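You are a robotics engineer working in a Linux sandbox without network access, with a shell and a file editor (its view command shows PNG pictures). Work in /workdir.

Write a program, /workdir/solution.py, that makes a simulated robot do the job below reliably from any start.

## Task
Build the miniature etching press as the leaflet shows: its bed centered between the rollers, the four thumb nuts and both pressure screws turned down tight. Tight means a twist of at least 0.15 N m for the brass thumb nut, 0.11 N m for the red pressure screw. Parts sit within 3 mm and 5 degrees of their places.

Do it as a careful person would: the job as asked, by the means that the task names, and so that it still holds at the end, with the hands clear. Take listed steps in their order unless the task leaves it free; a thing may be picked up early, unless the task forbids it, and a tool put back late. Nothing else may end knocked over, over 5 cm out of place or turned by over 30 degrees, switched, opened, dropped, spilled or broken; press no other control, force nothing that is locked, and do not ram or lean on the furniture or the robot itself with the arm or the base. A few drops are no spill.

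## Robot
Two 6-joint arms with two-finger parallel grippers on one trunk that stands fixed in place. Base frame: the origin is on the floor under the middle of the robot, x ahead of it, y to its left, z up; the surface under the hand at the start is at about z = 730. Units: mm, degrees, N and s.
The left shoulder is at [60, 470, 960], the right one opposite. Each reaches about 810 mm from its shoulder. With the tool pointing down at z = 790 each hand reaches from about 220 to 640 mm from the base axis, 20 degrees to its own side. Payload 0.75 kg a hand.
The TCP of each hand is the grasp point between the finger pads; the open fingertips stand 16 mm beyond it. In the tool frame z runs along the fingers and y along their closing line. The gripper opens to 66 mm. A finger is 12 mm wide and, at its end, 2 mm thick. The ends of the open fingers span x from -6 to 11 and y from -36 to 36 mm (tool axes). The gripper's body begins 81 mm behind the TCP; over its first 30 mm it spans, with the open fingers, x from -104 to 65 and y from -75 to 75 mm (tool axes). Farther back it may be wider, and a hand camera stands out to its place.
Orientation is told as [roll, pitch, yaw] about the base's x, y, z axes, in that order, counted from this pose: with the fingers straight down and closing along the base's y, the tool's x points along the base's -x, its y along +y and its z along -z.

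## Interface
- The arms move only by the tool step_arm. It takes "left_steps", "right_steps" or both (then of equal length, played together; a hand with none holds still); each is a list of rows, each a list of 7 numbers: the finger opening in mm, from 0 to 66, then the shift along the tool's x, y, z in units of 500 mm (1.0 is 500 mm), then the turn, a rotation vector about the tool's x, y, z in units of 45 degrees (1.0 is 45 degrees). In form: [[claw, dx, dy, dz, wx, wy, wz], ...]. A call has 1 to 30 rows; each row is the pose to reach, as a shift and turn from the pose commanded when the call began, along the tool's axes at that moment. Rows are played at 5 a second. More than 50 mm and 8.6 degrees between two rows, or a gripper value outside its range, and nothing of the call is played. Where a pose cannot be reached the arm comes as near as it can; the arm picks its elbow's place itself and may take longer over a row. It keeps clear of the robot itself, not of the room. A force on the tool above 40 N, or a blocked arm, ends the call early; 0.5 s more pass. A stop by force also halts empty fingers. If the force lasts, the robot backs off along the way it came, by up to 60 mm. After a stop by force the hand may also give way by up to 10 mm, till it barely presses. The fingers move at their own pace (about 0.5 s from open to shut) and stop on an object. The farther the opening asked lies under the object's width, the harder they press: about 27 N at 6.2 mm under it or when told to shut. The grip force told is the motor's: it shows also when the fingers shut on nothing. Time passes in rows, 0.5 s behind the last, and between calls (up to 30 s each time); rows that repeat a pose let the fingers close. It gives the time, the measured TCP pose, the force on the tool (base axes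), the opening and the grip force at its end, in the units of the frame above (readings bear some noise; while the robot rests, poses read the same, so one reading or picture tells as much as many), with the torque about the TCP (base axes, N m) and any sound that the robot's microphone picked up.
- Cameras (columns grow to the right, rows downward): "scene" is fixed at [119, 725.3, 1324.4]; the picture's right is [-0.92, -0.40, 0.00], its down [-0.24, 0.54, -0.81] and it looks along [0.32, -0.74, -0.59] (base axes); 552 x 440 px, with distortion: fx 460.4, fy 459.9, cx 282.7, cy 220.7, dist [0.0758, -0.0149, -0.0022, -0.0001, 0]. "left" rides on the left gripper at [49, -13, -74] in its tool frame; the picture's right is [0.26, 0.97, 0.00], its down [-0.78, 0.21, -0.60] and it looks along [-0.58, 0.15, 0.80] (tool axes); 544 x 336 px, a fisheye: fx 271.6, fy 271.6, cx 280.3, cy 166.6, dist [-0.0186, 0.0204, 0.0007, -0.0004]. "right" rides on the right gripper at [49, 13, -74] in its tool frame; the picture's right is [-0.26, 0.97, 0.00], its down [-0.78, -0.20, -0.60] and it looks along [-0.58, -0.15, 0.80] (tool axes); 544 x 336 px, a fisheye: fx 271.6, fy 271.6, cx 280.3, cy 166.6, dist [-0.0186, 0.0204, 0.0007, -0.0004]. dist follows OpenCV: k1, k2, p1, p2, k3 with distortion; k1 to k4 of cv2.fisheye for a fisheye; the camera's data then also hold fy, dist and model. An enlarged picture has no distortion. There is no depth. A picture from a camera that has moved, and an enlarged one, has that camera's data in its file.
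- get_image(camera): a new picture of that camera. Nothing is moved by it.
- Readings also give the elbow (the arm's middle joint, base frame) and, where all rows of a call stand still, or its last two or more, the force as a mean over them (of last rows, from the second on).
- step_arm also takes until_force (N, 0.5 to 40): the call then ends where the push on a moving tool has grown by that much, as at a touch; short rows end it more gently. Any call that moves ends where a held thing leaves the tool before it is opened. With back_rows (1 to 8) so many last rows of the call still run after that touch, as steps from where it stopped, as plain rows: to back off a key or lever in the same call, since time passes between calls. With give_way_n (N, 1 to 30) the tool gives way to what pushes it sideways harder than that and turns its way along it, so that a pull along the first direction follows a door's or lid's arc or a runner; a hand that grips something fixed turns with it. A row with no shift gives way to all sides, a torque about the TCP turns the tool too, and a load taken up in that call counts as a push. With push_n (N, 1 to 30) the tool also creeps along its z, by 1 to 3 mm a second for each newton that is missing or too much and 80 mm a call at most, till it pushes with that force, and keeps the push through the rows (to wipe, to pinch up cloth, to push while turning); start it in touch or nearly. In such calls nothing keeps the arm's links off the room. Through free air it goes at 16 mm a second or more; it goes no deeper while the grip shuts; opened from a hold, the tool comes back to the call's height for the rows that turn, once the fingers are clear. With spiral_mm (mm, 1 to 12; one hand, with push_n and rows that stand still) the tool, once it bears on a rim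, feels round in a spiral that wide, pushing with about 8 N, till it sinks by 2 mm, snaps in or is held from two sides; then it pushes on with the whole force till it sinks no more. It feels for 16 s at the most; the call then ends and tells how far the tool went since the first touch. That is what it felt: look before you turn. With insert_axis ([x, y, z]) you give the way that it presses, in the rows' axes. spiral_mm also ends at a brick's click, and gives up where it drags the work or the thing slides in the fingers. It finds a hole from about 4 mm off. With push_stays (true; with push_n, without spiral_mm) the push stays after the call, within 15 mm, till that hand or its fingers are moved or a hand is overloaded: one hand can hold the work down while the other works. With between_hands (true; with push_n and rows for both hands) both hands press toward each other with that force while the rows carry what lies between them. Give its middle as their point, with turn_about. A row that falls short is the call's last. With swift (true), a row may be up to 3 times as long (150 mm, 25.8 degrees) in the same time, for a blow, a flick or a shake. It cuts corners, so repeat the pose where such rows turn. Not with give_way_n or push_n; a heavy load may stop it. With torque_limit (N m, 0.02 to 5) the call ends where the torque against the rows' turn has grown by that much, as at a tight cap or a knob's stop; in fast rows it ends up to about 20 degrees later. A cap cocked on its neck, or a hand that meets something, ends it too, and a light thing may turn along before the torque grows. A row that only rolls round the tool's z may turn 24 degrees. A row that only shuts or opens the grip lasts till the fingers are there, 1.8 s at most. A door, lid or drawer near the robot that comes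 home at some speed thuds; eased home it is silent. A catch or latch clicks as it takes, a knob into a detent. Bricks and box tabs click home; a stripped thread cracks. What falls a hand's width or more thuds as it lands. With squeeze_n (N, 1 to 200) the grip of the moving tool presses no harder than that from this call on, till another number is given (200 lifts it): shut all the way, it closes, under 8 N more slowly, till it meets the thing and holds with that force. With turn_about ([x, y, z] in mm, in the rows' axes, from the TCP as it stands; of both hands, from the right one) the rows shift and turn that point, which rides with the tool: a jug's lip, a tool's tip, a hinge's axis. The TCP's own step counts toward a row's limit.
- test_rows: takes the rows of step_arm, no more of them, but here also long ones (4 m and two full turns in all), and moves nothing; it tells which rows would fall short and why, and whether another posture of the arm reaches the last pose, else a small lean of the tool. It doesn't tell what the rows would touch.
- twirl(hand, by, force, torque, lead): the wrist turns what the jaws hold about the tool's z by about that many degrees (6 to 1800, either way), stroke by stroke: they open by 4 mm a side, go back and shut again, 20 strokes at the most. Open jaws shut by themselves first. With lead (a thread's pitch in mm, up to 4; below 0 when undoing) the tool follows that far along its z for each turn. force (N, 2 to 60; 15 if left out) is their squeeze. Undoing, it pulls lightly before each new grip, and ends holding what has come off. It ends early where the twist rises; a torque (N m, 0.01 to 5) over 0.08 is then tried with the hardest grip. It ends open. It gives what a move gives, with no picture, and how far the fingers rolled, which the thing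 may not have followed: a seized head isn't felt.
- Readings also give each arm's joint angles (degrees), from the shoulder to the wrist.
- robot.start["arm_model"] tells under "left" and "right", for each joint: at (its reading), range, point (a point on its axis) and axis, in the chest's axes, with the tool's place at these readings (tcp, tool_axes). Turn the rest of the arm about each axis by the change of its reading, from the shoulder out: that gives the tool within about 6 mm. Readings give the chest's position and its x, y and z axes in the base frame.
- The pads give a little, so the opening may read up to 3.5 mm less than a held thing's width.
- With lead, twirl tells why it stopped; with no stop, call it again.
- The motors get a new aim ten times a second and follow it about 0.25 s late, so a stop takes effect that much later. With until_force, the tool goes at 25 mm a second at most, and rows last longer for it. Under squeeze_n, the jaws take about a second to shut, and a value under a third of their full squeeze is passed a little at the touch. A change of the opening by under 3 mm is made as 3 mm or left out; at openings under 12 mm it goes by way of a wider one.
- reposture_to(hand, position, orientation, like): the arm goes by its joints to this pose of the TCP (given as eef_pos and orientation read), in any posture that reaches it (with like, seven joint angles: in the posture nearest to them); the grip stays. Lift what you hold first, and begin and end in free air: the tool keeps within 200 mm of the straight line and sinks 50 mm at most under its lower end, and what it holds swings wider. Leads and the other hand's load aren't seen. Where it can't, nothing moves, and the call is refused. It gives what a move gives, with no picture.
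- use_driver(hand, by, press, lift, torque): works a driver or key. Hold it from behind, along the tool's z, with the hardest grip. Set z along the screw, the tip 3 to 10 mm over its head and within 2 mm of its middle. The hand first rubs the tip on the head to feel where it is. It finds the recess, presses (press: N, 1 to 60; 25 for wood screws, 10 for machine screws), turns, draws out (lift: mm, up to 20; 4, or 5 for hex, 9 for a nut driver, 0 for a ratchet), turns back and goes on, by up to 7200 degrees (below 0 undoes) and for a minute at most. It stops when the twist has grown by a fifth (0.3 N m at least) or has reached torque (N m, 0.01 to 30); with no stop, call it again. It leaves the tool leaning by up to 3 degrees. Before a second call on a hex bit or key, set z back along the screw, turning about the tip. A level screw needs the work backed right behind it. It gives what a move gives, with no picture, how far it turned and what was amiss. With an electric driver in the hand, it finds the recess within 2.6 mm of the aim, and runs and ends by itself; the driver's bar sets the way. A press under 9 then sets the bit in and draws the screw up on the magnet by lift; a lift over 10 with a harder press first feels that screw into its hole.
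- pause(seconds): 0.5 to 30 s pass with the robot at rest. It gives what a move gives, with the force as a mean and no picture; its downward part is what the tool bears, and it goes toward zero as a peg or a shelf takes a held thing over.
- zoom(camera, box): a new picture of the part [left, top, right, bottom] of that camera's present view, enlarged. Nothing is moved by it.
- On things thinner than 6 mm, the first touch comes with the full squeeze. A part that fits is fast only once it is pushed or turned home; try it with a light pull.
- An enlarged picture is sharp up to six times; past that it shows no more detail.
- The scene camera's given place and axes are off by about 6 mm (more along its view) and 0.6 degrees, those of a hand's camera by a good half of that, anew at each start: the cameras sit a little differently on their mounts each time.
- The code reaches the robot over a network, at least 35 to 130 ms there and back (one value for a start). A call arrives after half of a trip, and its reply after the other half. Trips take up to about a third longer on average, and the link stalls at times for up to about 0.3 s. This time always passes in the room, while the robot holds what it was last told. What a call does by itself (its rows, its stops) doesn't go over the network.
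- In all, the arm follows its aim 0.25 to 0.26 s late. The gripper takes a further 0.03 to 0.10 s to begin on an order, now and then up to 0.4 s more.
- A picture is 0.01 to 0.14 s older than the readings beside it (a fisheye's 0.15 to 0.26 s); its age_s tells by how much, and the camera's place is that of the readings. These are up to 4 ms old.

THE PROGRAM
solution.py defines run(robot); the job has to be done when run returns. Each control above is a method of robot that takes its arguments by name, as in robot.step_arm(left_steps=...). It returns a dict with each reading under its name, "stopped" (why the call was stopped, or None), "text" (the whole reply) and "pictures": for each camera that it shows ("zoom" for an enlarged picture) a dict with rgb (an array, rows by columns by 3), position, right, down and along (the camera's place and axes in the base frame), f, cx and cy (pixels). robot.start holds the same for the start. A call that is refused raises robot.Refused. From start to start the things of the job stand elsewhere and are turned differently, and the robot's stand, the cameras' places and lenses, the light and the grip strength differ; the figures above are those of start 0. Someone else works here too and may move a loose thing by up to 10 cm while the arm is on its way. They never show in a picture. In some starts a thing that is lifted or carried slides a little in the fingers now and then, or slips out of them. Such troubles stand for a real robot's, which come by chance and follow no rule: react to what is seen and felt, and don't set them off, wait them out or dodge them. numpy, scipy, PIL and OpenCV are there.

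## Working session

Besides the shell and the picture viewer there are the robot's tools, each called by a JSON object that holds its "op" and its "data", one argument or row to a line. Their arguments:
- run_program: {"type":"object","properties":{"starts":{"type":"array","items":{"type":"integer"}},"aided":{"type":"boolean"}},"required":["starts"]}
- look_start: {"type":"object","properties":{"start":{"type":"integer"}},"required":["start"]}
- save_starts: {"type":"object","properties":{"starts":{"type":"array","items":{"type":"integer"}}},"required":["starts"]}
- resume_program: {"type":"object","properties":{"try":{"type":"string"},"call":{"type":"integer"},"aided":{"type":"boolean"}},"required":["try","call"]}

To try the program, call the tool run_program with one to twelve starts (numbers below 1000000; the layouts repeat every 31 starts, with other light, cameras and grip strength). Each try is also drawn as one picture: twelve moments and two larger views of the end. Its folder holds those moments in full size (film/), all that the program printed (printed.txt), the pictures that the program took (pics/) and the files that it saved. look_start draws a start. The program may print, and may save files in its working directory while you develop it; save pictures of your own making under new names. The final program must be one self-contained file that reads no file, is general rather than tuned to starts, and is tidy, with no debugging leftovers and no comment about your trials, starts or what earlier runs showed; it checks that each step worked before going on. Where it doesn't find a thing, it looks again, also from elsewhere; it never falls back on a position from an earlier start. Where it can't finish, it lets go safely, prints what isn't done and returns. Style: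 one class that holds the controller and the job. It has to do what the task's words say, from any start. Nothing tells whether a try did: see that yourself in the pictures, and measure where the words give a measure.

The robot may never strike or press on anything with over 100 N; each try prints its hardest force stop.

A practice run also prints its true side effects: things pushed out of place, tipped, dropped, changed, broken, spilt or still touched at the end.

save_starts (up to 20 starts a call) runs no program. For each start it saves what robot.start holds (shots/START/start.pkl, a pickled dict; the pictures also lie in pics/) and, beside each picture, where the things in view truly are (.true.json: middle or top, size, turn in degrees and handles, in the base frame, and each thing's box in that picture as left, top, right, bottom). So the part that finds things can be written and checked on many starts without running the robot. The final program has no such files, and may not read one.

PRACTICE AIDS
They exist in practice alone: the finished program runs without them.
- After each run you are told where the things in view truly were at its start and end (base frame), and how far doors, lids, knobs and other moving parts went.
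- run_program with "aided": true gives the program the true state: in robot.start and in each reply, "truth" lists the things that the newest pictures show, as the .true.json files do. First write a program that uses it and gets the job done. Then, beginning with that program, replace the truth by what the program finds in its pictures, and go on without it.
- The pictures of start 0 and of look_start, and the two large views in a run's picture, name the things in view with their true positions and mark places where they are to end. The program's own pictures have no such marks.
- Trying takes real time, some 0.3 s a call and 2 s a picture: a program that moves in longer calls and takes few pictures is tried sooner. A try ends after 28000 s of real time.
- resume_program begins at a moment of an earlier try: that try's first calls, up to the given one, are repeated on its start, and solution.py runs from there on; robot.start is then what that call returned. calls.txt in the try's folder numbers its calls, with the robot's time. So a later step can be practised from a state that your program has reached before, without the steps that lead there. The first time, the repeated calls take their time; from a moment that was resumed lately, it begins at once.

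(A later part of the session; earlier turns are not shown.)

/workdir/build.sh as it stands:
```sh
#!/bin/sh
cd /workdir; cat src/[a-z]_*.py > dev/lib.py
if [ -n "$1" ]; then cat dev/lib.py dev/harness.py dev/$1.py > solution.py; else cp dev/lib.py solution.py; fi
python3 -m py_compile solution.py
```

```bash
cd /workdir; sed -n 1,330p src/f_plan.py
```

```text
    # ------------------------------------------------------------ choosing grasps

    def strain(self, arm, tool):
        """How awkward a tool pose is for the arm; infinite where it is out of reach."""
        if tool[2, 2] > -.6 or not self.reaches(arm, tool):
            return np.inf
        joints = inverse(arm.side, tool)
        return ((angle(-tool[:3, 2], UP) / 22) ** 2 + max(0., norm(wrist(arm.side, tool)) - 560) / 25
                + max(0., joints[1] - self.belief[arm.slots][1] - 65) * 2 + (joints[3] / 70) ** 2 + (joints[5] / 160) ** 4)

    def is_free(self, arm, tool, opening, thing, margin=2.5):
        """Whether the hand can come straight down to this pose without touching anything but the thing."""
        hand = hand_shape(round(opening))
        if (apply(tool, hand.corners)[:, 2].min() < TABLE + min(margin - 2, .5)
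                or gap(hand, self.aim(arm, tool), PLATFORM, np.eye(4), 7) < 6):
            return False
        return all(gap(hand, shift(z=up) @ tool, other.kind.shape, other.pose, margin + 1) > margin
                   for other in self.things if other is not thing and (thing is None or other.host is not thing)
                   and norm(other.pose[:2, 3] - tool[:2, 3]) < 250
                   for up in (0, 20, 45))

    def easiest(self, arm, tools, opening, thing, margin=2.5, bound=np.inf):
        """The least awkward of the tool poses that is free, with its cost."""
        for cost, tool in sorted(((self.strain(arm, tool), tool) for tool in tools), key=lambda option: option[0])[:30]:
            if cost < bound and self.is_free(arm, tool, opening, thing, margin):
                return cost, tool
        return np.inf, None

    def easiest_goal(self, arm, thing, grip, width, goals, bound=np.inf):
        """Of the goals, each a cost and a pose, the one that a thing held like this is best brought to."""
        best = None
        for extra, goal in goals:
            if extra < bound:
                tools = [goal @ turn @ inv(grip) for turn in thing.kind.alike]
                cost, tool = self.easiest(arm, tools, width + 5, thing, .5, bound - extra)
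                if tool is not None:
                    bound, best = extra + cost, tool @ grip
        return (np.inf if best is None else bound), best

    def plan(self, thing, choices, goals):
        """The best way to take a thing so that it can be brought to one of the goals."""
        options, best = [], Record(cost=np.inf)
        for arm, grasp in product(self.arms, choices):
            tools = [thing.pose @ turn @ grasp.tool for turn in thing.kind.alike]
            options.append((grasp.cost + min(self.strain(arm, tool) for tool in tools), arm, grasp, tools))
        for least, arm, grasp, tools in sorted(options, key=lambda option: option[0]):
            if least >= best.cost:
                break
            cost, tool = self.easiest(arm, tools, grasp.opening, thing)
            if tool is not None:
                cost += grasp.cost
                cost += self.easiest_goal(arm, thing, grasp.grip, grasp.width, goals, best.cost - cost)[0]
                if cost < best.cost:
                    best = Record(cost=cost, arm=arm, thing=thing, grasp=grasp, tool=inv(thing.pose) @ tool)
        return best

    def room_for(self, thing):
        """For each cell of the table: how far it is from other things, from unseen ground and from the frame's ways."""
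        free = cv2.morphologyEx(self.bare.astype(np.uint8), cv2.MORPH_CLOSE, np.ones((3, 3), np.uint8))
        for other in sorted(self.things, key=lambda other: other is not thing):
            outline = cv2.convexHull(cells_of(apply(other.pose, other.kind.shape.corners))[:, ::-1].astype(np.int32))
            cv2.fillConvexPoly(free, outline, int(other is thing))
        x, y = self.frame.pose[:2, 3]
        (_, low), (far, high) = cells_of(np.array([[0, min(y, -25) - 95], [x + 105, max(y, 0) + 85]]))
        free[:far, low:high] = 0
        return cv2.distanceTransform(free, cv2.DIST_L2, 5) * CELL

    def resting_places(self, thing):
        """Free poses to put a thing aside in, each with a cost: upright, or else so that it can be stood up next.

        Where the hand can't turn it that far, it is leant over till it topples.
        """
        kind, goals, room, outline = thing.kind, [], self.room_for(thing), self.table_outline()
        if kind is SCREW:
            goals = [(0., holder.pose @ hole.pose) for holder in self.loose(BLOCK) for hole in self.free_holes(holder, thing)]
        spots = np.array(list(product(range(260, 620, 20), range(-480, 481, 20), [TABLE])))
        away = np.min([np.linalg.norm((spots - shoulder(side))[:, :2], axis=1) for side in (-1, home_side(kind))], axis=0)
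        brink = np.array([cv2.pointPolygonTest(outline, spot[:2].tolist(), True) for spot in spots])
        remote = np.maximum(np.abs(away - 400) - 65, 0) / 25 + np.maximum(120 - brink, 0) / 50
        cramped = np.maximum(440 - away, 0) / 20 + 3 * (spots[:, 0] < 380) + 5 * (np.linalg.norm(spots - thing.pose[:3, 3], axis=1) < 60)
        for rest in kind.rests[kind is SCREW:] + TOPPLING.get(kind.name, []):
            tilt = angle(rest[:3, 2], UP)
            for turn in range(0, 360, 360 if kind.alike is SPINS and abs(rest[2, 2]) > .99 else 30):
                pose = rot('z', turn) @ rest
                cells = cells_of(spots[:, None] + apply(pose, edges(kind.shape, 16.)[0]))
                free = room[cells[..., 0], cells[..., 1]].min(1)
                costs = remote + (tilt > 10) * cramped + np.maximum(45 - free, 0) / 10 + 1e3 * (free < 16)
                for side in 1, -1:
                    for k in np.argsort(costs + 1e3 * (spots[:, 1] * side < 0))[:3]:
                        if costs[k] < 1e3 and spots[k, 1] * side > 0:
                            awry = abs(wrap(heading(pose[:2, 2]) - heading(shoulder(side) - spots[k])))
                            goals.append((costs[k] + (tilt > 10) * (tilt / 2 + awry / 15), shift(*spots[k]) @ pose))
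        return sorted(goals, key=lambda goal: goal[0])

    def free_holes(self, holder, screw):
        return [hole for hole in HOLES if all(other is screw or norm((holder.pose @ hole.pose - other.pose)[:3, 3]) > 15
                                              for other in self.loose(SCREW))]

    # ------------------------------------------------------------ taking and letting go

    def hover(self, arm, tool, thing):
        """Brings the hand near a grasp, with the thing in view."""
        for back in 70, 55, 40, 25:
            pose = self.drawn_in(arm, shift(z=70 - back) @ tool @ shift(z=-back))
            if self.is_free(arm, pose, arm.opening, thing):
                break
        self.travel(arm, pose)

    def close_in(self, plan):
        """Brings the open fingers round a thing as planned, by sight."""
        self.empty_hands()
        arm, thing, before = plan.arm, plan.thing, plan.thing.pose
        arm.opening = plan.grasp.opening
        self.hover(arm, before @ plan.tool, thing)
        for attempt in range(6):
            if not self.see(arm, thing, 3 if attempt else 18):
                if thing.host is not self.frame or not any(self.sightings(arm, thing)):
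                    self.forget(thing)
                raise RuntimeError('the %s is not where it was' % thing.kind.name)
            if not attempt:
                self.scan(arm)
            tool = nearest_alike(thing.kind, thing.pose, before) @ plan.tool
            if not self.is_free(arm, tool, arm.opening, thing, 1.):
                self.see_neighbours(arm, thing)
            if not self.is_free(arm, tool, arm.opening, thing, 1.):
                raise RuntimeError('there is no room for the fingers')
            if attempt and norm((tool - self.tool(arm))[:2, 3]) < .9 + .2 * attempt:
                break
            top = apply(thing.pose, thing.kind.shape.corners * [1, thing.kind is not WHEEL, 1])[:, 2].max()
            clear = min(top + 4 - apply(tool, [0, 0, 16])[2], 22)
            self.hop(arm, shift(z=clear) @ tool, share=.6 if attempt else 1.)
        if self.sink(arm, (self.tool(arm) - tool)[2, 3]) > 2.5:
            if thing.kind in ROLLERS and thing.host is not self.frame:
                self.forget(thing)
            raise RuntimeError('the fingers met something')

    def grip(self, plan):
        """Shuts the fingers on a thing as planned."""
        arm, thing, grip = plan.arm, plan.thing, plan.grasp.grip
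        self.close_in(plan)
        self.set_opening(arm, 0)
        if abs(self.width(arm) - plan.grasp.width + 1) > 3:
            if thing.host is not self.frame:
                self.forget(thing)
            raise RuntimeError('the grasp missed')
        arm.held, arm.span, arm.balks = thing, self.width(arm), 0
        arm.grip = aligned(nearest_alike(thing.kind, inv(self.tool(arm)) @ thing.pose, grip), grip[1, :3], [0, 1, 0])
        arm.grip[1, 3] = grip[1, 3]

    def take(self, plan):
        """Grips a thing, lifts it and measures how it sits in the fingers."""
        arm = plan.arm
        self.grip(plan)
        arm.held.host = None
        self.doubt[arm.slots, arm.slots] += np.eye(6) * .15
        self.rise(arm, 40)
        self.check_hold(arm)

    def holds(self, arm):
        return arm.held is not None and abs(self.width(arm) - arm.span) < 4

    def check_hold(self, arm, by_sight=True):
        """Makes sure that the part is still between the fingers, and finds anew how it sits there."""
        if not (self.holds(arm) and (self.see_held(arm) or self.see_held(arm, 12) or not by_sight)):
            raise RuntimeError('the part has slipped')

    def let_go(self, arm):
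        """Opens the fingers, at first so little that a roller can't get away, and draws them up along their faces."""
        self.relax(arm)
        thing, arm.held = arm.held, None
        thing.pose = self.tool(arm) @ arm.grip
        for more in 3.5, 9:
            self.set_opening(arm, min(arm.span + more, 66))
        closing = self.tool(arm)[:3, 1]
        self.rise(arm, 40, unit(UP - closing * closing[2]) if abs(closing[2]) > .4 else UP)

    def place_aside(self, arm):
        """Where to set the held thing down: as it rests best, or else just as it hangs in the fingers."""
        places = [(cost, pose) for cost, pose in self.resting_places(arm.held) if arm.balks < 2 or pose[2, 3] < TABLE + 26]
        _, goal = self.easiest_goal(arm, arm.held, arm.grip, arm.span, places)
        if goal is not None:
            return goal
        tools = [placed(turn @ DOWN, pose[:3, 3]) for _, pose in places for turn in SPINS[::4]]
        _, tool = self.easiest(arm, [shift(z=TABLE + 1 - self.lowest(arm, tool)) @ tool for tool in tools], arm.span + 5, arm.held, 12)
        if tool is None:
            raise RuntimeError('there is no place to put the %s' % arm.held.kind.name)
        return tool @ arm.grip

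    def put_aside(self, arm):
        """Sets the held thing down on a free spot, a screw in its block if it can."""
        thing, arm.goal = arm.held, self.place_aside(arm)
        if thing.kind is SCREW and arm.goal[2, 3] > TABLE + 26:
            holder, arm.balks = self.loose(BLOCK)[0], arm.balks + 1
            self.insert(arm, holder, min(HOLES, key=lambda hole: norm((holder.pose @ hole.pose - arm.goal)[:3, 3])))
        else:
            self.travel(arm, shift(z=60) @ arm.goal @ inv(arm.grip))
            self.check_hold(arm, by_sight=False)
            self.hop(arm, shift(z=8) @ arm.goal @ inv(arm.grip))
            self.sink(arm, (self.tool(arm) @ arm.grip - arm.goal)[2, 3] + 2, 3)
        self.let_go(arm)
        thing.pose = placed(arm.goal, [*thing.pose[:2, 3], arm.goal[2, 3]])
        steady = any(angle(thing.pose[2, :3], (rest @ turn)[2, :3]) < 1 for rest, turn in product(thing.kind.rests, thing.kind.alike))
        if not (steady and self.see(arm, thing, 8)):
            self.forget(thing)

    def empty_hands(self):
        for arm in self.arms:
            if arm.held:
                self.put_aside(arm)

    def plan_relay(self, thing):
        cradled = thing.host and thing.kind in ROLLERS
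        return self.plan(thing, [grasp for grasp in thing.kind.handles if not (cradled and grasp.skew)], self.resting_places(thing))

    def inspect(self, thing, turn=-30):
        """Takes a close look at a thing and its neighbours."""
        arm = self.left if thing.pose[1, 3] > 0 else self.right
        self.travel(arm, self.vantage(arm, thing.pose[:3, 3], 250, turn * arm.side, -15))
        if self.see(arm, thing, 18):
            self.see_neighbours(arm, thing)
        elif thing.host is not self.frame:
            self.forget(thing)
        return arm

    def draw_rest(self, roller):
        """Slides the rest a little nearer, but only once, if the plain roller lies on it beyond reach."""
        if self.rest_drawn or self.plan_relay(roller).cost < np.inf:
            return
        plan = self.plan_in_place(roller.host, REST.grasps)
        self.grip(plan)
        self.rest_drawn, tool = True, self.tool(plan.arm)
        try:
            self.glide(plan.arm, [shift(*-36 * unit(wrist(plan.arm.side, tool)[:2])) @ tool], 4)
        finally:
            self.let_go(plan.arm)
            self.forget(plan.thing)

    def relay(self, things):
        """Moves whichever of the things is easiest to a better place."""
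        plan = min((self.plan_relay(thing) for thing in things), key=lambda plan: plan.cost)
        if plan.cost == np.inf:
            for thing in things:
                self.inspect(thing)
                if thing.kind is ROLLER and thing.host and thing.host.kind is REST and self.knows(thing):
                    self.draw_rest(thing)
            raise RuntimeError('the %s is out of reach' % things[0].kind.name)
        self.take(plan)
        self.put_aside(plan.arm)

    # ------------------------------------------------------------ bringing the frame into reach

    def stretch(self, frame):
        """How far a wrist must be from its shoulder to work at all seats; a hand may lean a little unless it has to screw.

        Where one arm can't do all the screwing, each does that on its own side.
        """
        laying = max(wrist_reach(frame, seat, home_side(seat.kind)) for seat in LAID) - 12
        alone = max(wrist_reach(frame, seat, home_side(seat.kind)) for seat in SCREWED)
        shared = max(wrist_reach(frame, seat, np.sign(seat.pose[1, 3])) for seat in SCREWED)
        return min(max(far, EASY) + 3 * max(far - REACH, 0) + extra for far, extra in ((max(laying, alone), 0), (max(laying, shared), 35)))

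    def in_the_way(self, start, way, margin):
        """The things that the frame would come near on a straight way."""
        poses = [shift(*np.multiply(way, share)) @ start for share in np.linspace(0, 1, int(norm(way) / 40) + 2)]
        return [thing for thing in self.things if thing is not self.frame and thing.host is not self.frame and any(
            gap(FRAME.shape, pose, thing.kind.shape, thing.pose, margin + 1) < margin for pose in poses
            if norm((pose - thing.pose)[:2, 3]) < 130 + thing.kind.shape.radius)]

    def hemmed_in(self, way):
        """The things that would be much harder to take once the frame has gone that way and the press is built."""
        near = [thing for thing in self.things if is_movable(thing)
                and norm((thing.pose - self.frame.pose)[:2, 3] - way) < 170 + thing.kind.shape.radius]
        now, things = [self.plan_relay(thing).cost for thing in near], self.things
        self.things = things + [a_thing(seat.kind, seat.pose, self.frame) for seat in LAID + SCREWED if seat.kind is not LOWER]
        self.belief[12:14] += way
        self.settle()
        then = [self.plan_relay(thing).cost for thing in near]
        self.things = things
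        self.belief[12:14] -= way
        self.settle()
        return [thing for thing, before, after in zip(near, now, then) if after > before + 3]

    def station(self, start):
        """How good the best place to work is that the frame can be shoved to sideways, and its y."""
        options = [(self.stretch(shift(y=way) @ start) + abs(way) / 20 + 6 * (way != 0), way)
                   for way in [0, *range(-240, -7, 4), *range(8, 241, 4)]]
        for cost, way in sorted(options):
            first = np.sign(way) * 8
            if way == 0 or all(is_movable(thing) for thing in self.in_the_way(shift(y=first) @ start, (0, way - first), 12)):
                return cost, start[1, 3] + way

    def nearest_x(self):
        """How near the robot the frame can be brought, staying on the table and with room for the bed."""
        edge = MAP_CORNER[0] + CELL * np.argmax(self.bare.sum(1) > self.bare.sum(1).max() / 3)
        return max(TOW_END, edge + 50)

    def handle_for(self, way):
        """The arm, its opening and the tool's pose in the frame's axes with which to move the frame along x or y, and how far.

        The frame is towed by its near wall as far as the robot's own stand allows, and by its far wall from there on.
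        """
        start, side = self.frame.pose, -np.sign(way[1])
        if way[0]:
            moves = [(grasp, way) for grasp in grasps((68.1, 0, 32), 26, 90, (0, -10, 10), 50)]
            moves += [(grasp, np.maximum(way, [TOW_END + short - start[0, 3], 0]))
                      for short, lean in product(range(0, 100, 18), (0, 10, 15)) if TOW_END + short < start[0, 3] - 20
                      for grasp in grasps((-68.1, 0, 32), 26, 90, (0, -10, 10, -15, 15), short + lean / 6, roll=-lean)]
        else:
            moves = [(grasp, way) for x, z in ((0, 21), (5, 33), (8, 45))
                     for grasp in grasps((x, side * 59, z), 66, 90, (side * 23, side * 30, side * 40), x)]
        options = [(grasp.cost + sum(self.strain(arm, end @ grasp.tool) for end in (start, shift(*part) @ start)), arm, grasp, part)
                   for arm, (grasp, part) in product(self.arms, moves)]
        for cost, arm, grasp, part in sorted(options, key=lambda option: option[0]):
            if (cost < np.inf and self.is_free(arm, start @ grasp.tool, grasp.width, None)
                    and self.is_free(arm, shift(*part) @ start @ grasp.tool, grasp.width, self.frame)):
                return arm, grasp.width, grasp.tool, part
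        raise RuntimeError('the frame is out of reach')

    def drive(self, arm, way, lift):
        """Forces the tool along a level line in short steps, steering the soft arm by where it has got to."""
        start, ahead, command = self.tool(arm)[:3, 3], unit([*way, 0]), shift(z=lift) @ arm.command
        for _ in range(int(norm(way) / 10) + 8):
            off = self.tool(arm)[:3, 3] - start
            left = norm(way) - off @ ahead
            if left < 2:
                break
            off -= ahead * (off @ ahead)
            ease = 0 if lift else np.clip(.5 * (self.reading[arm.name + '_ft_force'][2] + 1) - .4 * off[2], -5, 7)
            command = shift(*(ahead * min(max(left, 5), 11) - off * [.6, .6, 0] + ease * UP)) @ command
            self.play(arm, [blend(arm.command, command, .5), command])
```

```bash
cd /workdir; sed -n 331,600p src/f_plan.py
```

```text
    def move_frame(self, way):
        """Tows the frame by a wall, easing its weight, or shoves it sideways with both fingertips."""
        arm, arm.opening, handle, way = self.handle_for(way)
        towing, start = way[0] != 0, self.frame.pose
        self.travel(arm, self.drawn_in(arm, shift(z=110) @ self.frame.pose @ handle))
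        self.scan(arm)
        if not self.see(arm, self.frame, 15) or self.in_the_way(self.frame.pose, way, 9):
            raise RuntimeError("the frame's way isn't clear")
        tool, way = self.frame.pose @ handle, unit(way) * max(norm(way) + unit(way) @ (start - self.frame.pose)[:2, 3], 3)
        self.hop(arm, self.drawn_in(arm, shift(z=80) @ tool), 20)
        for _ in range(2):
            self.hop(arm, shift(z=25) @ tool, 70, .6)
        if self.sink(arm, (self.tool(arm) - tool)[2, 3]) > 4:
            raise RuntimeError('the fingers met the frame')
        try:
            if towing:
                self.set_opening(arm, 0)
            self.drive(arm, way + unit(way) * (0 if towing else 6), 17 if towing else 0)
        finally:
            moved, arm.droop = (self.tool(arm) - tool)[:2, 3], DROOP
            self.glide(arm, [shift(*-unit(way) * (0 if towing else 6)) @ self.tool(arm)], 15)
            if towing:
                self.set_opening(arm, 26)
            self.rise(arm, 100)
            self.belief[12:14] += moved
            self.settle()
            self.loosen_frame(20, 15)
            self.see_frame(arm, 20, range(-24, 25, 6))

    def bring_frame(self, axis, goal):
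        """Clears the frame's way and moves it to that x or y."""
        self.empty_hands()
        for _ in range(16):
            for kind in self.missing()[:1]:
                self.look_for(kind)
            way = np.eye(2)[axis] * (goal - self.frame.pose[axis, 3])
            if norm(way) < 6 or axis == 0 and way[0] > 0:
                way = np.zeros(2)
            blockers = [thing for thing in self.in_the_way(self.frame.pose, way, 14) if is_movable(thing)] or self.hemmed_in(way)
            if blockers:
                self.relay(blockers)
            elif way.any():
                self.move_frame(way)
            else:
                return
        raise RuntimeError("the frame didn't come")

    def draw_near(self, side):
        """Shoves the frame a little toward an arm that doesn't reach its work."""
        self.bring_frame(1, self.frame.pose[1, 3] + 20 * side)

    # ------------------------------------------------------------ putting parts in place

    def miss(self, arm, host, seat):
        """How far the held part is shifted and turned from its place, in the base's axes."""
        place, pose = self.place_for(arm, host, seat), self.tool(arm) @ arm.grip
        return np.r_[(pose - place)[:3, 3], untwist(nearest_alike(seat.kind, pose, place) @ inv(place))[3:]]

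    def place_for(self, arm, host, seat):
        return nearest_alike(seat.kind, host.pose @ seat.pose, arm.goal)

    def over(self, arm, host, seat, height):
        """The tool's pose with the held part so high over its place."""
        return shift(z=height) @ self.place_for(arm, host, seat) @ inv(arm.grip)

    def lower_in(self, arm, host, seat):
        """Lowers the held part lightly. An upper bearing is edged past the plain roller's end, and the fingers stay above that."""
        drop = seat.drop
        if seat.kind is UPPER:
            drop = ROLLER_TOP + 2.5 - apply(self.over(arm, host, seat, 0), finger_shape(19).corners)[:, 2].min()
        for height in sorted({max(seat.entry - 4, drop), drop}, reverse=True):
            if seat.kind is UPPER and height == drop:
                self.play(arm, [shift(y=2.5 * np.sign(seat.pose[1, 3])) @ arm.command])
            if self.sink(arm, self.miss(arm, host, seat)[2] - height, 3) > (4.5 if seat.kind is SCREW and height == drop else 1.8):
                return False
        return seat.kind is not ROLLER or abs(self.miss(arm, host, seat)[1]) < .8

    def peek(self, arm, host):
        """Looks at the host from so far aside that the fingers and their load don't hide it."""
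        here = self.tool(arm)
        above = shift(z=max(0, CLEAR - self.lowest(arm, here))) @ here
        eye, ray = apply(above, arm.eye[:3, 3]), above[:3, :3] @ [-.2, 0, 1]
        way = apply(host.pose, host.kind.middle) - eye
        self.glide(arm, [self.drawn_in(arm, pose) for pose in (above, shift(*way - ray * way[2] / ray[2]) @ above)], 25)
        seen = self.see(arm, host, 12)
        self.glide(arm, [self.drawn_in(arm, pose) for pose in (above, here)], 25)
        return seen

    def insert(self, arm, host, place):
        """Lines the held part up by sight and lowers it lightly, anew each time it lands on an edge.

        A nut or screw that keeps missing is tried at spots on a spiral round its place.
        """
        seat, grip, misses = place, arm.grip, 0
        low = (host.pose @ seat.pose)[2, 3] + seat.entry + seat.kind.shape.corners[:, 2].min()
        rise, high = max(30., apply(host.pose, host.kind.shape.corners)[:, 2].max() + 3 - low), False
        self.travel(arm, self.drawn_in(arm, self.over(arm, host, seat, seat.entry + rise + 10)))
        for attempt in range(24):
            if attempt < 2 or attempt % 3 == 0:
                self.check_hold(arm)
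                if attempt:
                    self.see(arm, host, 2)
                elif (self.is_hidden(arm, host) or not self.see(arm, host, 12)) and not self.peek(arm, host):
                    raise RuntimeError("the %s can't be seen" % host.kind.name)
                tool = self.over(arm, host, seat, seat.drop)
                if max(difference(seat.kind, arm.grip, grip)) > 4 and not (
                        norm(wrist(arm.side, tool)) < REACH + 5 and self.is_free(arm, tool, arm.span, arm.held, -1.)):
                    raise RuntimeError('the %s has turned in the fingers' % seat.kind.name)
            miss = self.miss(arm, host, seat)
            was_high, high = high, attempt > 0 and miss[2] > seat.entry + 7
            if was_high and high:
                raise RuntimeError("something lies in the %s's place" % seat.kind.name)
            if attempt and not high and norm(miss[:2]) < 1.1 and norm(miss[3:]) < 2:
                if self.lower_in(arm, host, seat):
                    return
                self.rise(arm, max(seat.entry + 6 - self.miss(arm, host, seat)[2], 0))
                aside = apply(rot('z', 137.5 * misses), [.75 * np.sqrt(misses) * (seat.kind.alike is SPINS), 0, 0])
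                seat, misses = Record(**{**vars(place), 'pose': shift(*aside) @ place.pose}), misses + 1
            if not attempt and rise > 30:
                self.hop(arm, self.drawn_in(arm, self.over(arm, host, seat, seat.entry + rise - 15)), 20)
            self.hop(arm, self.over(arm, host, seat, seat.entry + 3), rise, .5 if attempt else 1.)
        raise RuntimeError("the %s doesn't go in" % seat.kind.name)

    def fetch(self, seat):
        """Takes a part for the seat in hand, after moving it to a handier place if that helps; a screw has none but its block."""
        side, as_it_is = home_side(seat.kind), seat.kind is SCREW and any(screw.pose[2, 2] > .9 for screw in self.loose(SCREW))
        for spare in [5, 5, 5, 5, 9, 14][6 * as_it_is:] + [np.inf] * 3:
            goals = [(0., shift(z=seat.drop) @ self.frame.pose @ seat.pose)]
            things = [thing for thing in self.things if thing.kind is seat.kind and not thing.done]
            things = [thing for thing in things if thing.host is self.frame] or things
            if not things:
                raise RuntimeError("no %s can be found" % seat.kind.name)
            costs = {arm.side: min(grasp.cost + self.easiest_goal(arm, things[0], grasp.grip, grasp.width, goals)[0]
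                                   for grasp in seat.kind.grasps) for arm in self.arms}
            if min(costs.values()) == np.inf:
                raise RuntimeError("the %s's place isn't free" % seat.kind.name)
            arm, bound = next((arm for arm in self.arms if arm.held), None), min(costs.values()) + spare
            if arm:
                _, arm.goal = self.easiest_goal(arm, arm.held, arm.grip, arm.span, goals, bound + 2)
                if arm.held.kind is seat.kind and arm.goal is not None:
                    return arm
                self.put_aside(arm)
                continue
            plans = [plan for plan in (self.plan(thing, seat.kind.grasps, goals) for thing in things) if plan.cost < bound]
            if plans:
                self.take(min(plans, key=lambda plan: plan.cost - plan.thing.pose[1, 3] * seat.pose[1, 3] / 2000))
            elif costs[side] == np.inf and wrist_reach(self.frame.pose, seat, side) > REACH:
                self.draw_near(side)
            else:
                self.relay(things)
        raise RuntimeError("no %s can be taken" % seat.kind.name)

    def sitter(self, seat):
        """The part that stands about in this place, if any."""
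        return next((thing for thing in self.things if thing.kind is seat.kind and thing.host is self.frame
                     and norm((thing.seat - seat.pose)[:2, 3]) < 3 + seat.kind.shape.radius / 10
                     and difference(seat.kind, thing.seat, seat.pose)[1] < 8), None)

    def seek(self, seat):
        """Looks for a lost part of the seat's kind, on the table and then in the seat, and gives what stands there."""
        if seat.kind in self.missing() and not any(arm.held for arm in self.arms):
            self.look_for(seat.kind)
            if seat.kind in self.missing() and not self.sitter(seat):
                thing, raised = a_thing(seat.kind, seat.pose, self.frame), [shift(z=z) @ seat.pose for z in range(0, 13, 3)]
                if all(self.sightings(self.right, thing, others=raised)):
                    self.things.append(thing)
        return self.sitter(seat)

    def sightings(self, arm, thing, turns=(-60, 30, -20), others=()):
        """Looks at a part in the frame from one side after another (None: from here), and tells each time whether it showed."""
        for turn in turns:
            if turn is not None:
                self.travel(arm, self.vantage(arm, thing.pose[:3, 3], 230, turn * arm.side))
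            yield self.see(arm, self.frame, 3 if turn is None else 10) and self.see_seated(arm, thing, 4., others)

    def verdict(self, arm, thing, seat, turns):
        """Above zero if most views show the part in its place, below zero if most show it off."""
        votes, place = 0, nearest_alike(seat.kind, seat.pose, thing.seat)
        for seen in self.sightings(arm, thing, turns, [shift(z=height) @ place for height in (0, 3, 6)]):
            if seen:
                votes += 1 if is_home(thing.seat, seat) else -1
            if not -2 < votes < 1:
                break
        return votes

    def confirm(self, arm, thing, seat):
        """Checks that a part that has just been let go is in its place."""
        votes = self.verdict(arm, thing, seat, (None, -60, 30, -20, 60))
        thing.done = votes > 0
        if votes == 0 and not self.see_seated(arm, thing, 15):
            self.forget(thing)
        if not thing.done:
            raise RuntimeError("the %s isn't down in its place" % seat.kind.name)

    def plan_in_place(self, thing, choices):
        plan = self.plan(thing, choices, [(0., thing.pose)])
        if plan.cost == np.inf:
            raise RuntimeError('the %s is out of reach' % thing.kind.name)
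        return plan

    def slide(self, thing, seat):
        """Grips the bed or the plain roller where it lies, square to the frame, and slides it to its place."""
        plan = self.plan_in_place(thing, thing.kind.grasps)
        plan.tool = rot('z', untwist(inv(thing.seat) @ nearest_alike(seat.kind, seat.pose, thing.seat))[5]) @ plan.tool
        self.grip(plan)
        arm, arm.goal = plan.arm, thing.pose
        try:
            self.see_held(arm)
            for _ in range(12):
                miss = self.miss(arm, self.frame, seat)[:2]
                if norm(miss / seat.slack[:2]) < .4:
                    break
                self.play(arm, [shift(*-unit(miss) * np.clip(norm(miss), 1, 2)) @ arm.command])
        finally:
            self.let_go(arm)
        return arm

    def press_home(self, thing):
        """Presses a bearing down with the shut fingertips."""
        options = [(*self.easiest(arm, [thing.pose @ grasp.tool for grasp in PRESSES], 0, thing), arm) for arm in self.arms]
        _, tool, arm = min(options, key=lambda option: option[0])
        if tool is None:
            raise RuntimeError('the %s is out of reach' % thing.kind.name)
        tool, arm.opening = inv(self.frame.pose) @ tool, 0
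        self.travel(arm, self.drawn_in(arm, shift(z=60) @ self.frame.pose @ tool))
        self.see(arm, self.frame, 12)
        for share in 1, .6:
            self.hop(arm, shift(z=6) @ self.frame.pose @ tool, share=share)
        self.sink(arm, 18)
        self.rise(arm, 40)
        self.set_opening(arm, 40)
        return arm

    def lay(self, seat):
        """Puts a part in its place, or rights one that has come to lie nearly so, and checks it."""
        thing = self.seek(seat)
        height = (thing.seat - seat.pose)[2, 3] if thing else np.inf
        if (seat is BED_SEAT or seat is ROLLER_SEAT and self.sitter(FIRST_UPPER)) and height < seat.slack[2]:
            arm = self.slide(thing, seat)
        elif seat.kind is UPPER and height < 12:
            arm = self.press_home(thing)
        else:
            arm = self.fetch(seat)
            thing = arm.held
            self.insert(arm, self.frame, seat)
            self.let_go(arm)
        thing.host, thing.seat = self.frame, nearest_alike(seat.kind, seat.pose, inv(self.frame.pose) @ thing.pose)
        self.confirm(arm, thing, seat)

    def recheck(self, seat):
        """Rights the bed or the plain roller if a later step has shifted it."""
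        thing = self.sitter(seat)
        if not thing or self.verdict(self.right, thing, seat, (-60, 30, -20)) < 0:
            self.lay(seat)
```

```bash
cd /workdir; cat src/g_job.py; cat dev/harness.py; cat dev/full.py
```

```text
    # ------------------------------------------------------------ turning nuts and screws down

    def roll(self, arm, degrees, pace=23., sinking=0., **options):
        """Sets the opening, then rolls the tool about its own axis; tells whether a rising twist ended that."""
        turns = np.linspace(0, degrees, int(abs(degrees) / pace) + 2)
        rows = [[float(arm.opening), 0, 0, sinking / 500, 0, 0, turn / 45] for turn in turns]
        reply = self.call('step_arm', **{arm.name + '_steps': rows}, **options)
        try:
            self.follow(arm, arm.command @ shift(z=sinking) @ rot('z', degrees), reply)
        except RuntimeError:
            if not re.search('torque grew|left the tool', reply['stopped'] or ''):
                raise
        return 'torque grew' in (reply['stopped'] or '')

    def roll_left(self, arm):
        """How far the wrist can still turn a thread down."""
        return STROKE / 2 + arm.side * self.read_joints(arm)[5]

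    def reach_head(self, thing):
        plan = self.plan_in_place(thing, thing.kind.grasps[:1])
        self.close_in(plan)
        return plan.arm

    def tip_offset(self, arm, thing):
        """How far the fingertips are from where they should grip a head."""
        return apply(inv(thing.pose) @ self.tool(arm), [0, 0, 16]) - apply(thing.kind.grasps[0].tool, [0, 0, 16])

    def wind_back(self, arm, thing, seat, lift=0.):
        """Opens the fingers, rolls back for the next stroke and sees that they still stand round the head."""
        arm.opening = thing.kind.grasps[0].width + 13
        if norm(self.tip_offset(arm, thing)[:2]) < 7 and angle(-self.tool(arm)[:3, 2], UP) < 7:
            self.roll(arm, self.roll_left(arm) - STROKE, sinking=-lift)
            if self.see_seated(arm, thing, 3.):
                off = self.tip_offset(arm, thing)
                if norm(off[:2]) < 4 and (seat.pose - thing.seat)[2, 3] - 4 < off[2] < 4 and angle(-self.tool(arm)[:3, 2], UP) < 4:
                    if off[2] > 1:
                        self.sink(arm, off[2], 0)
                    return arm
        self.set_opening(arm, arm.opening)
        self.rise(arm, 40)
        return self.reach_head(thing)

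    def twist_by(self, arm, degrees):
        """Rolls on a little and gives the torque against that, the wrist's own friction included."""
        self.roll(arm, degrees, 4)
        return self.reading[arm.name + '_moment'][2]

    def tighten(self, arm, thing, opening):
        """Turns a head on till the fingers slip on it, and tells whether that twist was enough.

        No torque stop is used here, since the hand swings back after one and would loosen the thread.
        """
        idle, twists = np.mean([self.twist_by(arm, 6) for _ in range(3)]), []
        arm.opening = opening
        for _ in range(18):
            against = self.twist_by(arm, 6) - idle
            if twists or against > .08:
                twists.append(against)
            reached = sorted(twists)[-2] / thing.kind.tight if len(twists) > 2 else 0
            if reached > 1.5 or len(twists) == 8 or norm(self.tip_offset(arm, thing)[:2]) > 6:
                break
        self.set_opening(arm, thing.kind.grasps[0].width + 13)
        return reached > 1.2

    def turn_down(self, arm, thing, seat):
        """Turns a nut or screw down with a light grip till it bears, then tightens it."""
        light, bears = thing.kind.grasps[0].width - thing.kind.pinch, False
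        openings = iter([light - .2] * 2 * (thing.kind is SCREW))
        for _ in range(20):
            height, push = (thing.seat - seat.pose)[2, 3], 0.
            if bears and height < seat.slack[2]:
                if self.tighten(arm, thing, next(openings, 0)):
                    return arm
                bears = False
            elif self.roll_left(arm) > 40:
                arm.opening, push = light, 1.2 * (height > 5)
                bears = self.roll(arm, self.roll_left(arm), sinking=push, torque_limit=.08)
            arm = self.wind_back(arm, thing, seat, 0 if bears else push)
        raise RuntimeError("the %s doesn't come tight" % thing.kind.name)

    def screw_on(self, seat):
        """Sets a nut or screw on its thread, with the camera facing the frame, and turns it down tight with an upright hand."""
        reach, side = min((wrist_reach(self.frame.pose, seat, side), side) for side in (1, -1))
        if reach > REACH - 2:
            self.draw_near(side)
        thing = self.seek(seat)
        if thing:
            arm = self.reach_head(thing)
        else:
            arm, place = self.fetch(seat), shift(z=seat.drop) @ self.frame.pose @ seat.pose
            outward = (place - self.frame.pose)[:3, 3] * [1, 1, 0]
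            tool = min((place @ turn @ inv(arm.grip) for turn in SPINS),
                       key=lambda tool: self.easiest(arm, [tool], arm.span + 5, arm.held, .5)[0] + angle(tool[:3, 0], outward) / 45)
            arm.goal = tool @ arm.grip
            self.insert(arm, self.frame, seat)
            thing, arm.held = arm.held, None
            thing.host, thing.seat = self.frame, shift(z=seat.drop) @ seat.pose
            self.settle()
            if norm((self.tool(arm) - thing.pose)[:2, 3]) > 3 or angle(-self.tool(arm)[:3, 2], UP) > 3:
                arm = self.wind_back(arm, thing, seat)
        arm = self.turn_down(arm, thing, seat)
        self.rise(arm, 40)
        self.confirm(arm, thing, seat)

    # ------------------------------------------------------------ the job

    def recover(self, arm):
        """Gets a hand up and clear after something went wrong; it keeps only a part that it still holds."""
        if arm.held and not self.holds(arm):
            arm.held.pose = self.tool(arm) @ arm.grip
            self.forget(arm.held)
            arm.held = None
        if not arm.held and arm.opening < self.width(arm) + 3:
            self.set_opening(arm, min(self.width(arm) + 8, 66))
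        if self.lowest(arm, self.tool(arm)) < CLEAR:
            self.rise(arm, CLEAR - self.lowest(arm, self.tool(arm)))

    def persist(self, step, *arguments, tries=12):
        """Does a step, anew from a safe state whenever it goes wrong, and now and then with a fresh look at the table."""
        for attempt in range(tries):
            try:
                for arm in self.arms if attempt else ():
                    self.recover(arm)
                if attempt % 3 == 2 and self.things:
                    self.view_frame(self.right if self.left.held else self.left)
                if attempt % 3 == 0 and attempt:
                    self.empty_hands()
                if attempt in (4, 7, 10) and self.things and not any(arm.held for arm in self.arms):
                    self.things = [thing for thing in self.things if thing is self.frame or thing.host is self.frame]
                    self.survey()
                return step(*arguments)
            except (RuntimeError, ValueError, self.robot.Refused) as error:
                trouble = error
        raise RuntimeError(trouble)

    def place_frame(self):
        """Brings the frame to where both hands reach it with the fingers straight down."""
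        self.bring_frame(0, self.nearest_x())
        self.bring_frame(1, self.station(self.frame.pose)[1])

    def withdraw(self, arm):
        """Sets down what a hand still holds and takes it well away."""
        if arm.held:
            self.put_aside(arm)
        self.park(arm)

    def build(self):
        """Does the steps in the leaflet's order, and tells what is left undone."""
        steps = [('find the frame', self.calibrate), ('find the parts', self.survey), ('bring the frame into reach', self.place_frame)]
        for seat in LAID:
            steps.append(('put in the ' + seat.kind.name, self.lay, seat))
            if seat is FIRST_UPPER:
                steps.append(('check the plain roller', self.recheck, ROLLER_SEAT))
        steps.append(('check the bed', self.recheck, BED_SEAT))
        steps += [('turn down a ' + seat.kind.name, self.screw_on, seat) for seat in SCREWED]
        try:
            while steps:
                self.persist(*steps[0][1:])
                steps.pop(0)
        except RuntimeError as error:
            print('Stopped: %s. Not done: %s.' % (error, '; '.join(step[0] for step in steps)))
        for arm in self.arms:
            try:
                self.recover(arm)
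                self.persist(self.withdraw, arm, tries=3)
            except RuntimeError as error:
                print('The %s hand is not clear: %s.' % (arm.name, error))


def run(robot):
    PressBuilder(robot).build()


# ================================================================ DEV
import pickle, time
np.set_printoptions(precision=2, suppress=True, linewidth=220)
_polish = polish
def polish(view, *a):
    global LAST
    LAST = view, _polish(view, *a); return LAST[1]
class Dev(PressBuilder):
    def __init__(s, robot, path=None):
        if path: s.robot = robot; s.reading = robot.start; s.restore('/workdir/runs/%s.pkl' % path)
        else: super().__init__(robot); s.log = []; s.n = 0
        s.rec('start', {}, robot.start)
    def rec(s, name, kw, r):
        d = {k: v for k, v in r.items() if k != 'pictures'}
        d['pics'] = {c: {**{k: v for k, v in p.items() if k != 'rgb'}, 'png': cv2.imencode('.png', np.ascontiguousarray(p['rgb'][:, :, ::-1]))[1]} for c, p in (r.get('pictures') or {}).items()}
        s.log.append((s.n, name, kw, d, dict(belief=s.belief.copy(), arms={a.name: dict(eye=a.eye, command=a.command, droop=a.droop.copy(), grip=a.grip) for a in s.arms})))
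    def call(s, control, **kw):
        t = time.time(); r = super().call(control, **kw); s.n += 1; s.rec(control, kw, r); s.log[-1][3]['real'] = time.time() - t
        if r.get('truth') is not None:
            tr = r['truth']; s.truth = {'all': sum(tr.values(), []) if isinstance(tr, dict) else tr}
        if r.get('stopped') and 'torque_limit' not in kw: print(s.n, 'STOP', control, r['stopped']); s.note(s.n, 'STOP', r['stopped'])
        for l in r['text'].split('\n'):
            if re.search('sound|heard|thud|crack|click', l): s.note(s.n, 'SOUND', l)
        return r
    def save(s): pickle.dump(s.log, open('log.pkl', 'wb'))
    def show(s, a, tag=''):
        L = s.reading; h = a.name
        print(s.n, tag, 't', L['t'], 'tool', s.tool(a)[:3, 3], 'dq', s.read_joints(a) - inverse(a.side, a.command), 'F', L[h + '_ft_force'], 'w', L[h + '_gripper_width'], L[h + '_gripper_force'])
    def draw(s, view, items, text=''):
        im = (255 * (view.rgb / 255.) ** .75).astype(np.uint8)
        for k, (shape, pose, bl) in enumerate(items):
            p, _, _ = visible(view, shape, pose, bl, 4)
            if len(p):
                for u in project(view, apply(pose, p)): cv2.circle(im, (int(u[0] * 16), int(u[1] * 16)), 12, [(255, 0, 0), (255, 255, 0), (255, 0, 255)][k % 3], -1, cv2.LINE_AA, 4)
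        cv2.putText(im, text, (4, 20), 0, .65, (0, 0, 0), 4); cv2.putText(im, text, (4, 20), 0, .65, (255, 255, 0), 1)
        cv2.imwrite('v%04d.jpg' % s.n, im[:, :, ::-1])
    def identify(s, arm, patch, kinds):
        s.tried = []; n = len(s.things); super().identify(arm, patch, kinds); res = [r for r in s.tried if hasattr(r[0], 'inside')]; s.tried = None
        if res:
            found, thing, view = max(res, key=lambda r: (any(r[1] is t for t in s.things), r[0].good * r[0].score * r[0].inside))
            t = '%s%s s%.2f n%d b%.2f i%.2f t%.2f w%.2f' % ('+' if s.knows(thing) else '-', thing.kind.name[:9], found.score, len(found.points), found.bare, found.inside, found.tint, found.whole)
            s.note(s.n, 'id', t, thing.pose[:3, 3]); s.draw(view, [(thing.shape, found.pose, s.blockers(arm, thing))], t)
    def absorb(s, arm, found, thing):
        old = s.camera(arm) @ found.pose
        c = super().absorb(arm, found, thing)
        s.note(s.n, 'absorb' if c < 14 else 'JUMP', arm.name, thing.kind.name, 'score %.2f chi %.1f' % (found.score, c), 'inn', untwist(inv(thing.pose) @ old), s.belief[arm.slots], s.belief[12:] if thing is s.frame else '')
        s.log[-1][4].setdefault('fits', []).append((arm.name, thing.kind.name, found.pose, found.information, found.score, s.read_joints(arm)))
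        return c
    def note(s, *a):
        with open('notes.txt', 'a') as f: print(*a, file=f)
    def see_held(s, arm, *a):
        old = arm.grip; r = super().see_held(arm, *a); view, found = LAST
        t = 'held %s s%.2f n%d' % (arm.held.kind.name[:9], found.score, len(found.points))
        s.note(s.n, t, 'change', untwist(inv(old) @ arm.eye @ found.pose), 'pos', (arm.eye @ found.pose)[:3, 3], 'w', s.width(arm))
        s.draw(view, [(arm.held.kind.shape, found.pose, s.blockers(arm, arm.held))], t); return r
    def recognise(s, arm, view, thing, poses, doubt, tilt=2.):
        f = super().recognise(arm, view, thing, poses, doubt, tilt)
        if getattr(s, 'quiet', 0): return f
        if getattr(s, 'tried', None) is not None: s.tried.append((f, thing, view))
        if f.score and (thing.host or any(thing is t for t in s.things)):
            t = '%s s%.2f n%d t%.2f b%.2f' % (thing.kind.name, f.score, len(f.points), f.tint, f.bare)
            if (f.good or s.knows(thing)) and (getattr(s, 'drawn', (0, 0))[0] != s.n or f.score > s.drawn[1]): s.drawn = s.n, f.score; s.draw(view, [(thing.shape, f.pose, s.blockers(arm, thing))], t)
            if thing.host is not s.frame and (f.good or s.knows(thing)): s.note(s.n, 'see' if f.good else 'NOT SEEN', t, untwist(inv(poses[0]) @ s.camera(arm) @ f.pose))
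        return f
    def lies_otherwise(s, *a):
        s.quiet = True; r = super().lies_otherwise(*a); s.quiet = False
        if r: s.note(s.n, 'LIES OTHERWISE', a[2].kind.name)
        return r
    def hop(s, arm, pose, *a, **k):
        super().hop(arm, pose, *a, **k)
        s.note(s.n, 'hop err', (s.tool(arm) - pose)[:3, 3], untwist(inv(pose) @ s.tool(arm))[3:], 'droop', arm.droop)
    def sink(s, arm, depth, *a):
        p = s.tool(arm); r = super().sink(arm, depth, *a)
        s.note(s.n, 'sink %.1f short %.1f' % (depth, r), 'moved', (s.tool(arm) - p)[:3, 3], 'F', s.reading[arm.name + '_ft_force']); return r
    def take(s, plan):
        s.note(s.n, '-- take', plan.arm.name, plan.thing.kind.name, plan.thing.pose[:3, 3], 'cost %.1f' % plan.cost, 'tilt %.0f' % angle(-(plan.thing.pose @ plan.tool)[:3, 2], UP), 't', s.reading['t']); super().take(plan)
    def put_aside(s, arm):
        s.note(s.n, '-- aside', arm.held.kind.name); super().put_aside(arm); s.note(s.n, 'put at', arm.goal[:3, 3])
    def move_frame(s, way):
        s.note(s.n, '-- move frame', way); super().move_frame(way); s.note(s.n, 'frame at', s.belief[12:])
    def insert(s, arm, host, seat):
        s.note(s.n, '-- insert', arm.name, seat.kind.name, seat.pose[:3, 3], 't', s.reading['t']); super().insert(arm, host, seat); s.note(s.n, 'inserted', s.miss(arm, host, seat))
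    def peek(s, arm, host):
        s.note(s.n, '-- peek', host.kind.name); return super().peek(arm, host)
    def failed(s, error):
        import traceback
        s.note(s.n, '!!!! FAILED', repr(error), 't', s.reading['t'], [f.name for f in traceback.extract_tb(error.__traceback__)][1:]); print(s.n, 'once more:', error); return error
    def persist(s, step, *a, **k):
        def watched(*b):
            try: return step(*b)
            except (RuntimeError, ValueError, s.robot.Refused) as e: s.failed(e); raise
        r = super().persist(watched, *a, **k); s.mark(step.__name__ + ' ' + (a[0].kind.name if a and hasattr(a[0], 'kind') else '')); return r
    def roll(s, arm, deg, *a, **k):
        r = super().roll(arm, deg, *a, **k); R = s.reading; h = arm.name
        s.note(s.n, 'roll %.0f op %.0f' % (deg, arm.opening), a, k.get('torque_limit', ''), 't %.0f' % R['t'], 'tip', apply(inv(s.frame.pose) @ s.tool(arm), [0, 0, 16]), 'left %.0f' % s.roll_left(arm), 'F', R[h + '_ft_force'], 'Mz', R[h + '_moment'][2], 'w', R[h + '_gripper_width'], R[h + '_gripper_force'], R['stopped'] or '')
        return r
    def rise(s, arm, h, *a):
        p = s.tool(arm); super().rise(arm, h, *a); out = unit([*wrist(arm.side, p)[:2], 0]); d = (s.tool(arm) - p)[:3, 3]
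        s.note(s.n, 'rise %.0f' % h, np.array([d @ out, d @ np.cross(UP, out), d[2]]))
    def see_seated(s, arm, thing, doubt, *a):
        r = super().see_seated(arm, thing, doubt, *a)
        if thing.host is s.frame: s.note(s.n, 'see_seated', r, 's%.2f' % (s.drawn[1] if getattr(s, 'drawn', (0,))[0] == s.n else 0), thing.kind.name, thing.seat[:3, 3], 'tilt %.1f' % angle(thing.seat[:3, 2], UP))
        return r
    def verdict(s, arm, thing, seat, turns):
        r = super().verdict(arm, thing, seat, turns)
        s.note(s.n, 'seated', r, seat.kind.name, (thing.seat - seat.pose)[:3, 3], '%.1f' % difference(seat.kind, thing.seat, seat.pose)[1], 'TRUE', s.truth_of(thing)); return r
    def truth_of(s, thing):
        T = getattr(s, 'truth', {}); fr = [t for t in T.get('all', []) if 'frame' in t['name']]
        if not fr: return ''
        F = shift(*fr[0]['centre'][:2], TABLE) @ rot('z', fr[0]['yaw'] + 90); word = thing.kind.name.split()[0] if thing.kind.name.split()[0] not in ('thumb', 'pressure') else thing.kind.name.split()[1]
        c = [apply(inv(F), t['centre']) for t in T['all'] if word in t['name'] and 'block' not in t['name']]
        return min(c, key=lambda p: norm(p - thing.seat[:3, 3])).round(1) if c else ''
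    def slide(s, thing, seat):
        s.note(s.n, '-- slide', thing.kind.name, (thing.seat - seat.pose)[:3, 3]); return super().slide(thing, seat)
    def press_home(s, thing):
        s.note(s.n, '-- press', thing.kind.name, thing.seat[:3, 3]); return super().press_home(thing)
    def let_go(s, arm):
        k = arm.held.kind.name; p = s.tool(arm); n = s.n; super().let_go(arm); h = arm.name + '_eef_pos'; P = [np.array(e[3][h]) for e in s.log[-5:] if h in e[3]]
        s.note(s.n, 'let go', k, *np.diff(P, axis=0))
    def tighten(s, arm, thing, opening):
        kind = thing.kind; s.tw = []; r = super().tighten(arm, thing, opening)
        s.note(s.n, 'tighten', r, kind.name, opening, 'idle', np.array(s.tw[:3]), np.array(s.tw[3:]) - np.mean(s.tw[:3])); return r
    def twist_by(s, arm, degrees):
        r = super().twist_by(arm, degrees); s.tw.append(r); return r
    def mark(s, name):
        state = {k: v for k, v in s.__dict__.items() if k not in ('robot', 'log', 'reading')}
        class Pk(pickle.Pickler):
            def persistent_id(self, o): return IDS.get(id(o))
        with open('state_%d.pkl' % s.n, 'wb') as f: Pk(f).dump(state)
        s.note(s.n, '==== MARK', name, 't', s.reading['t'])
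    def restore(s, path):
        class Un(pickle.Unpickler):
            def persistent_load(self, k): return NAMED[k]
        s.__dict__.update(Un(open(path, 'rb')).load()); s.log = []
        for a in s.arms: vars(a).setdefault('balks', 0)
NAMED = {k.name: k for k in KINDS}; NAMED.update({'seat%d' % i: t for i, t in enumerate(LAID + SCREWED + HOLES)}); IDS = {id(v): k for k, v in NAMED.items()}
def run(robot):
    s=Dev(robot)
    try: s.build()
    finally: s.save()
```

```bash
cd /workdir; ./build.sh; wc solution.py; awk 'length>140' solution.py | wc -l; python3 -m pyflakes solution.py 2>&1 | head; cp solution.py dev/final_063.py; df -h . | tail -1
```

```text
  2042  13677 110395 solution.py
0
python3.13: No module named pyflakes
/dev/vda        252G   35G   48G  42% /
```

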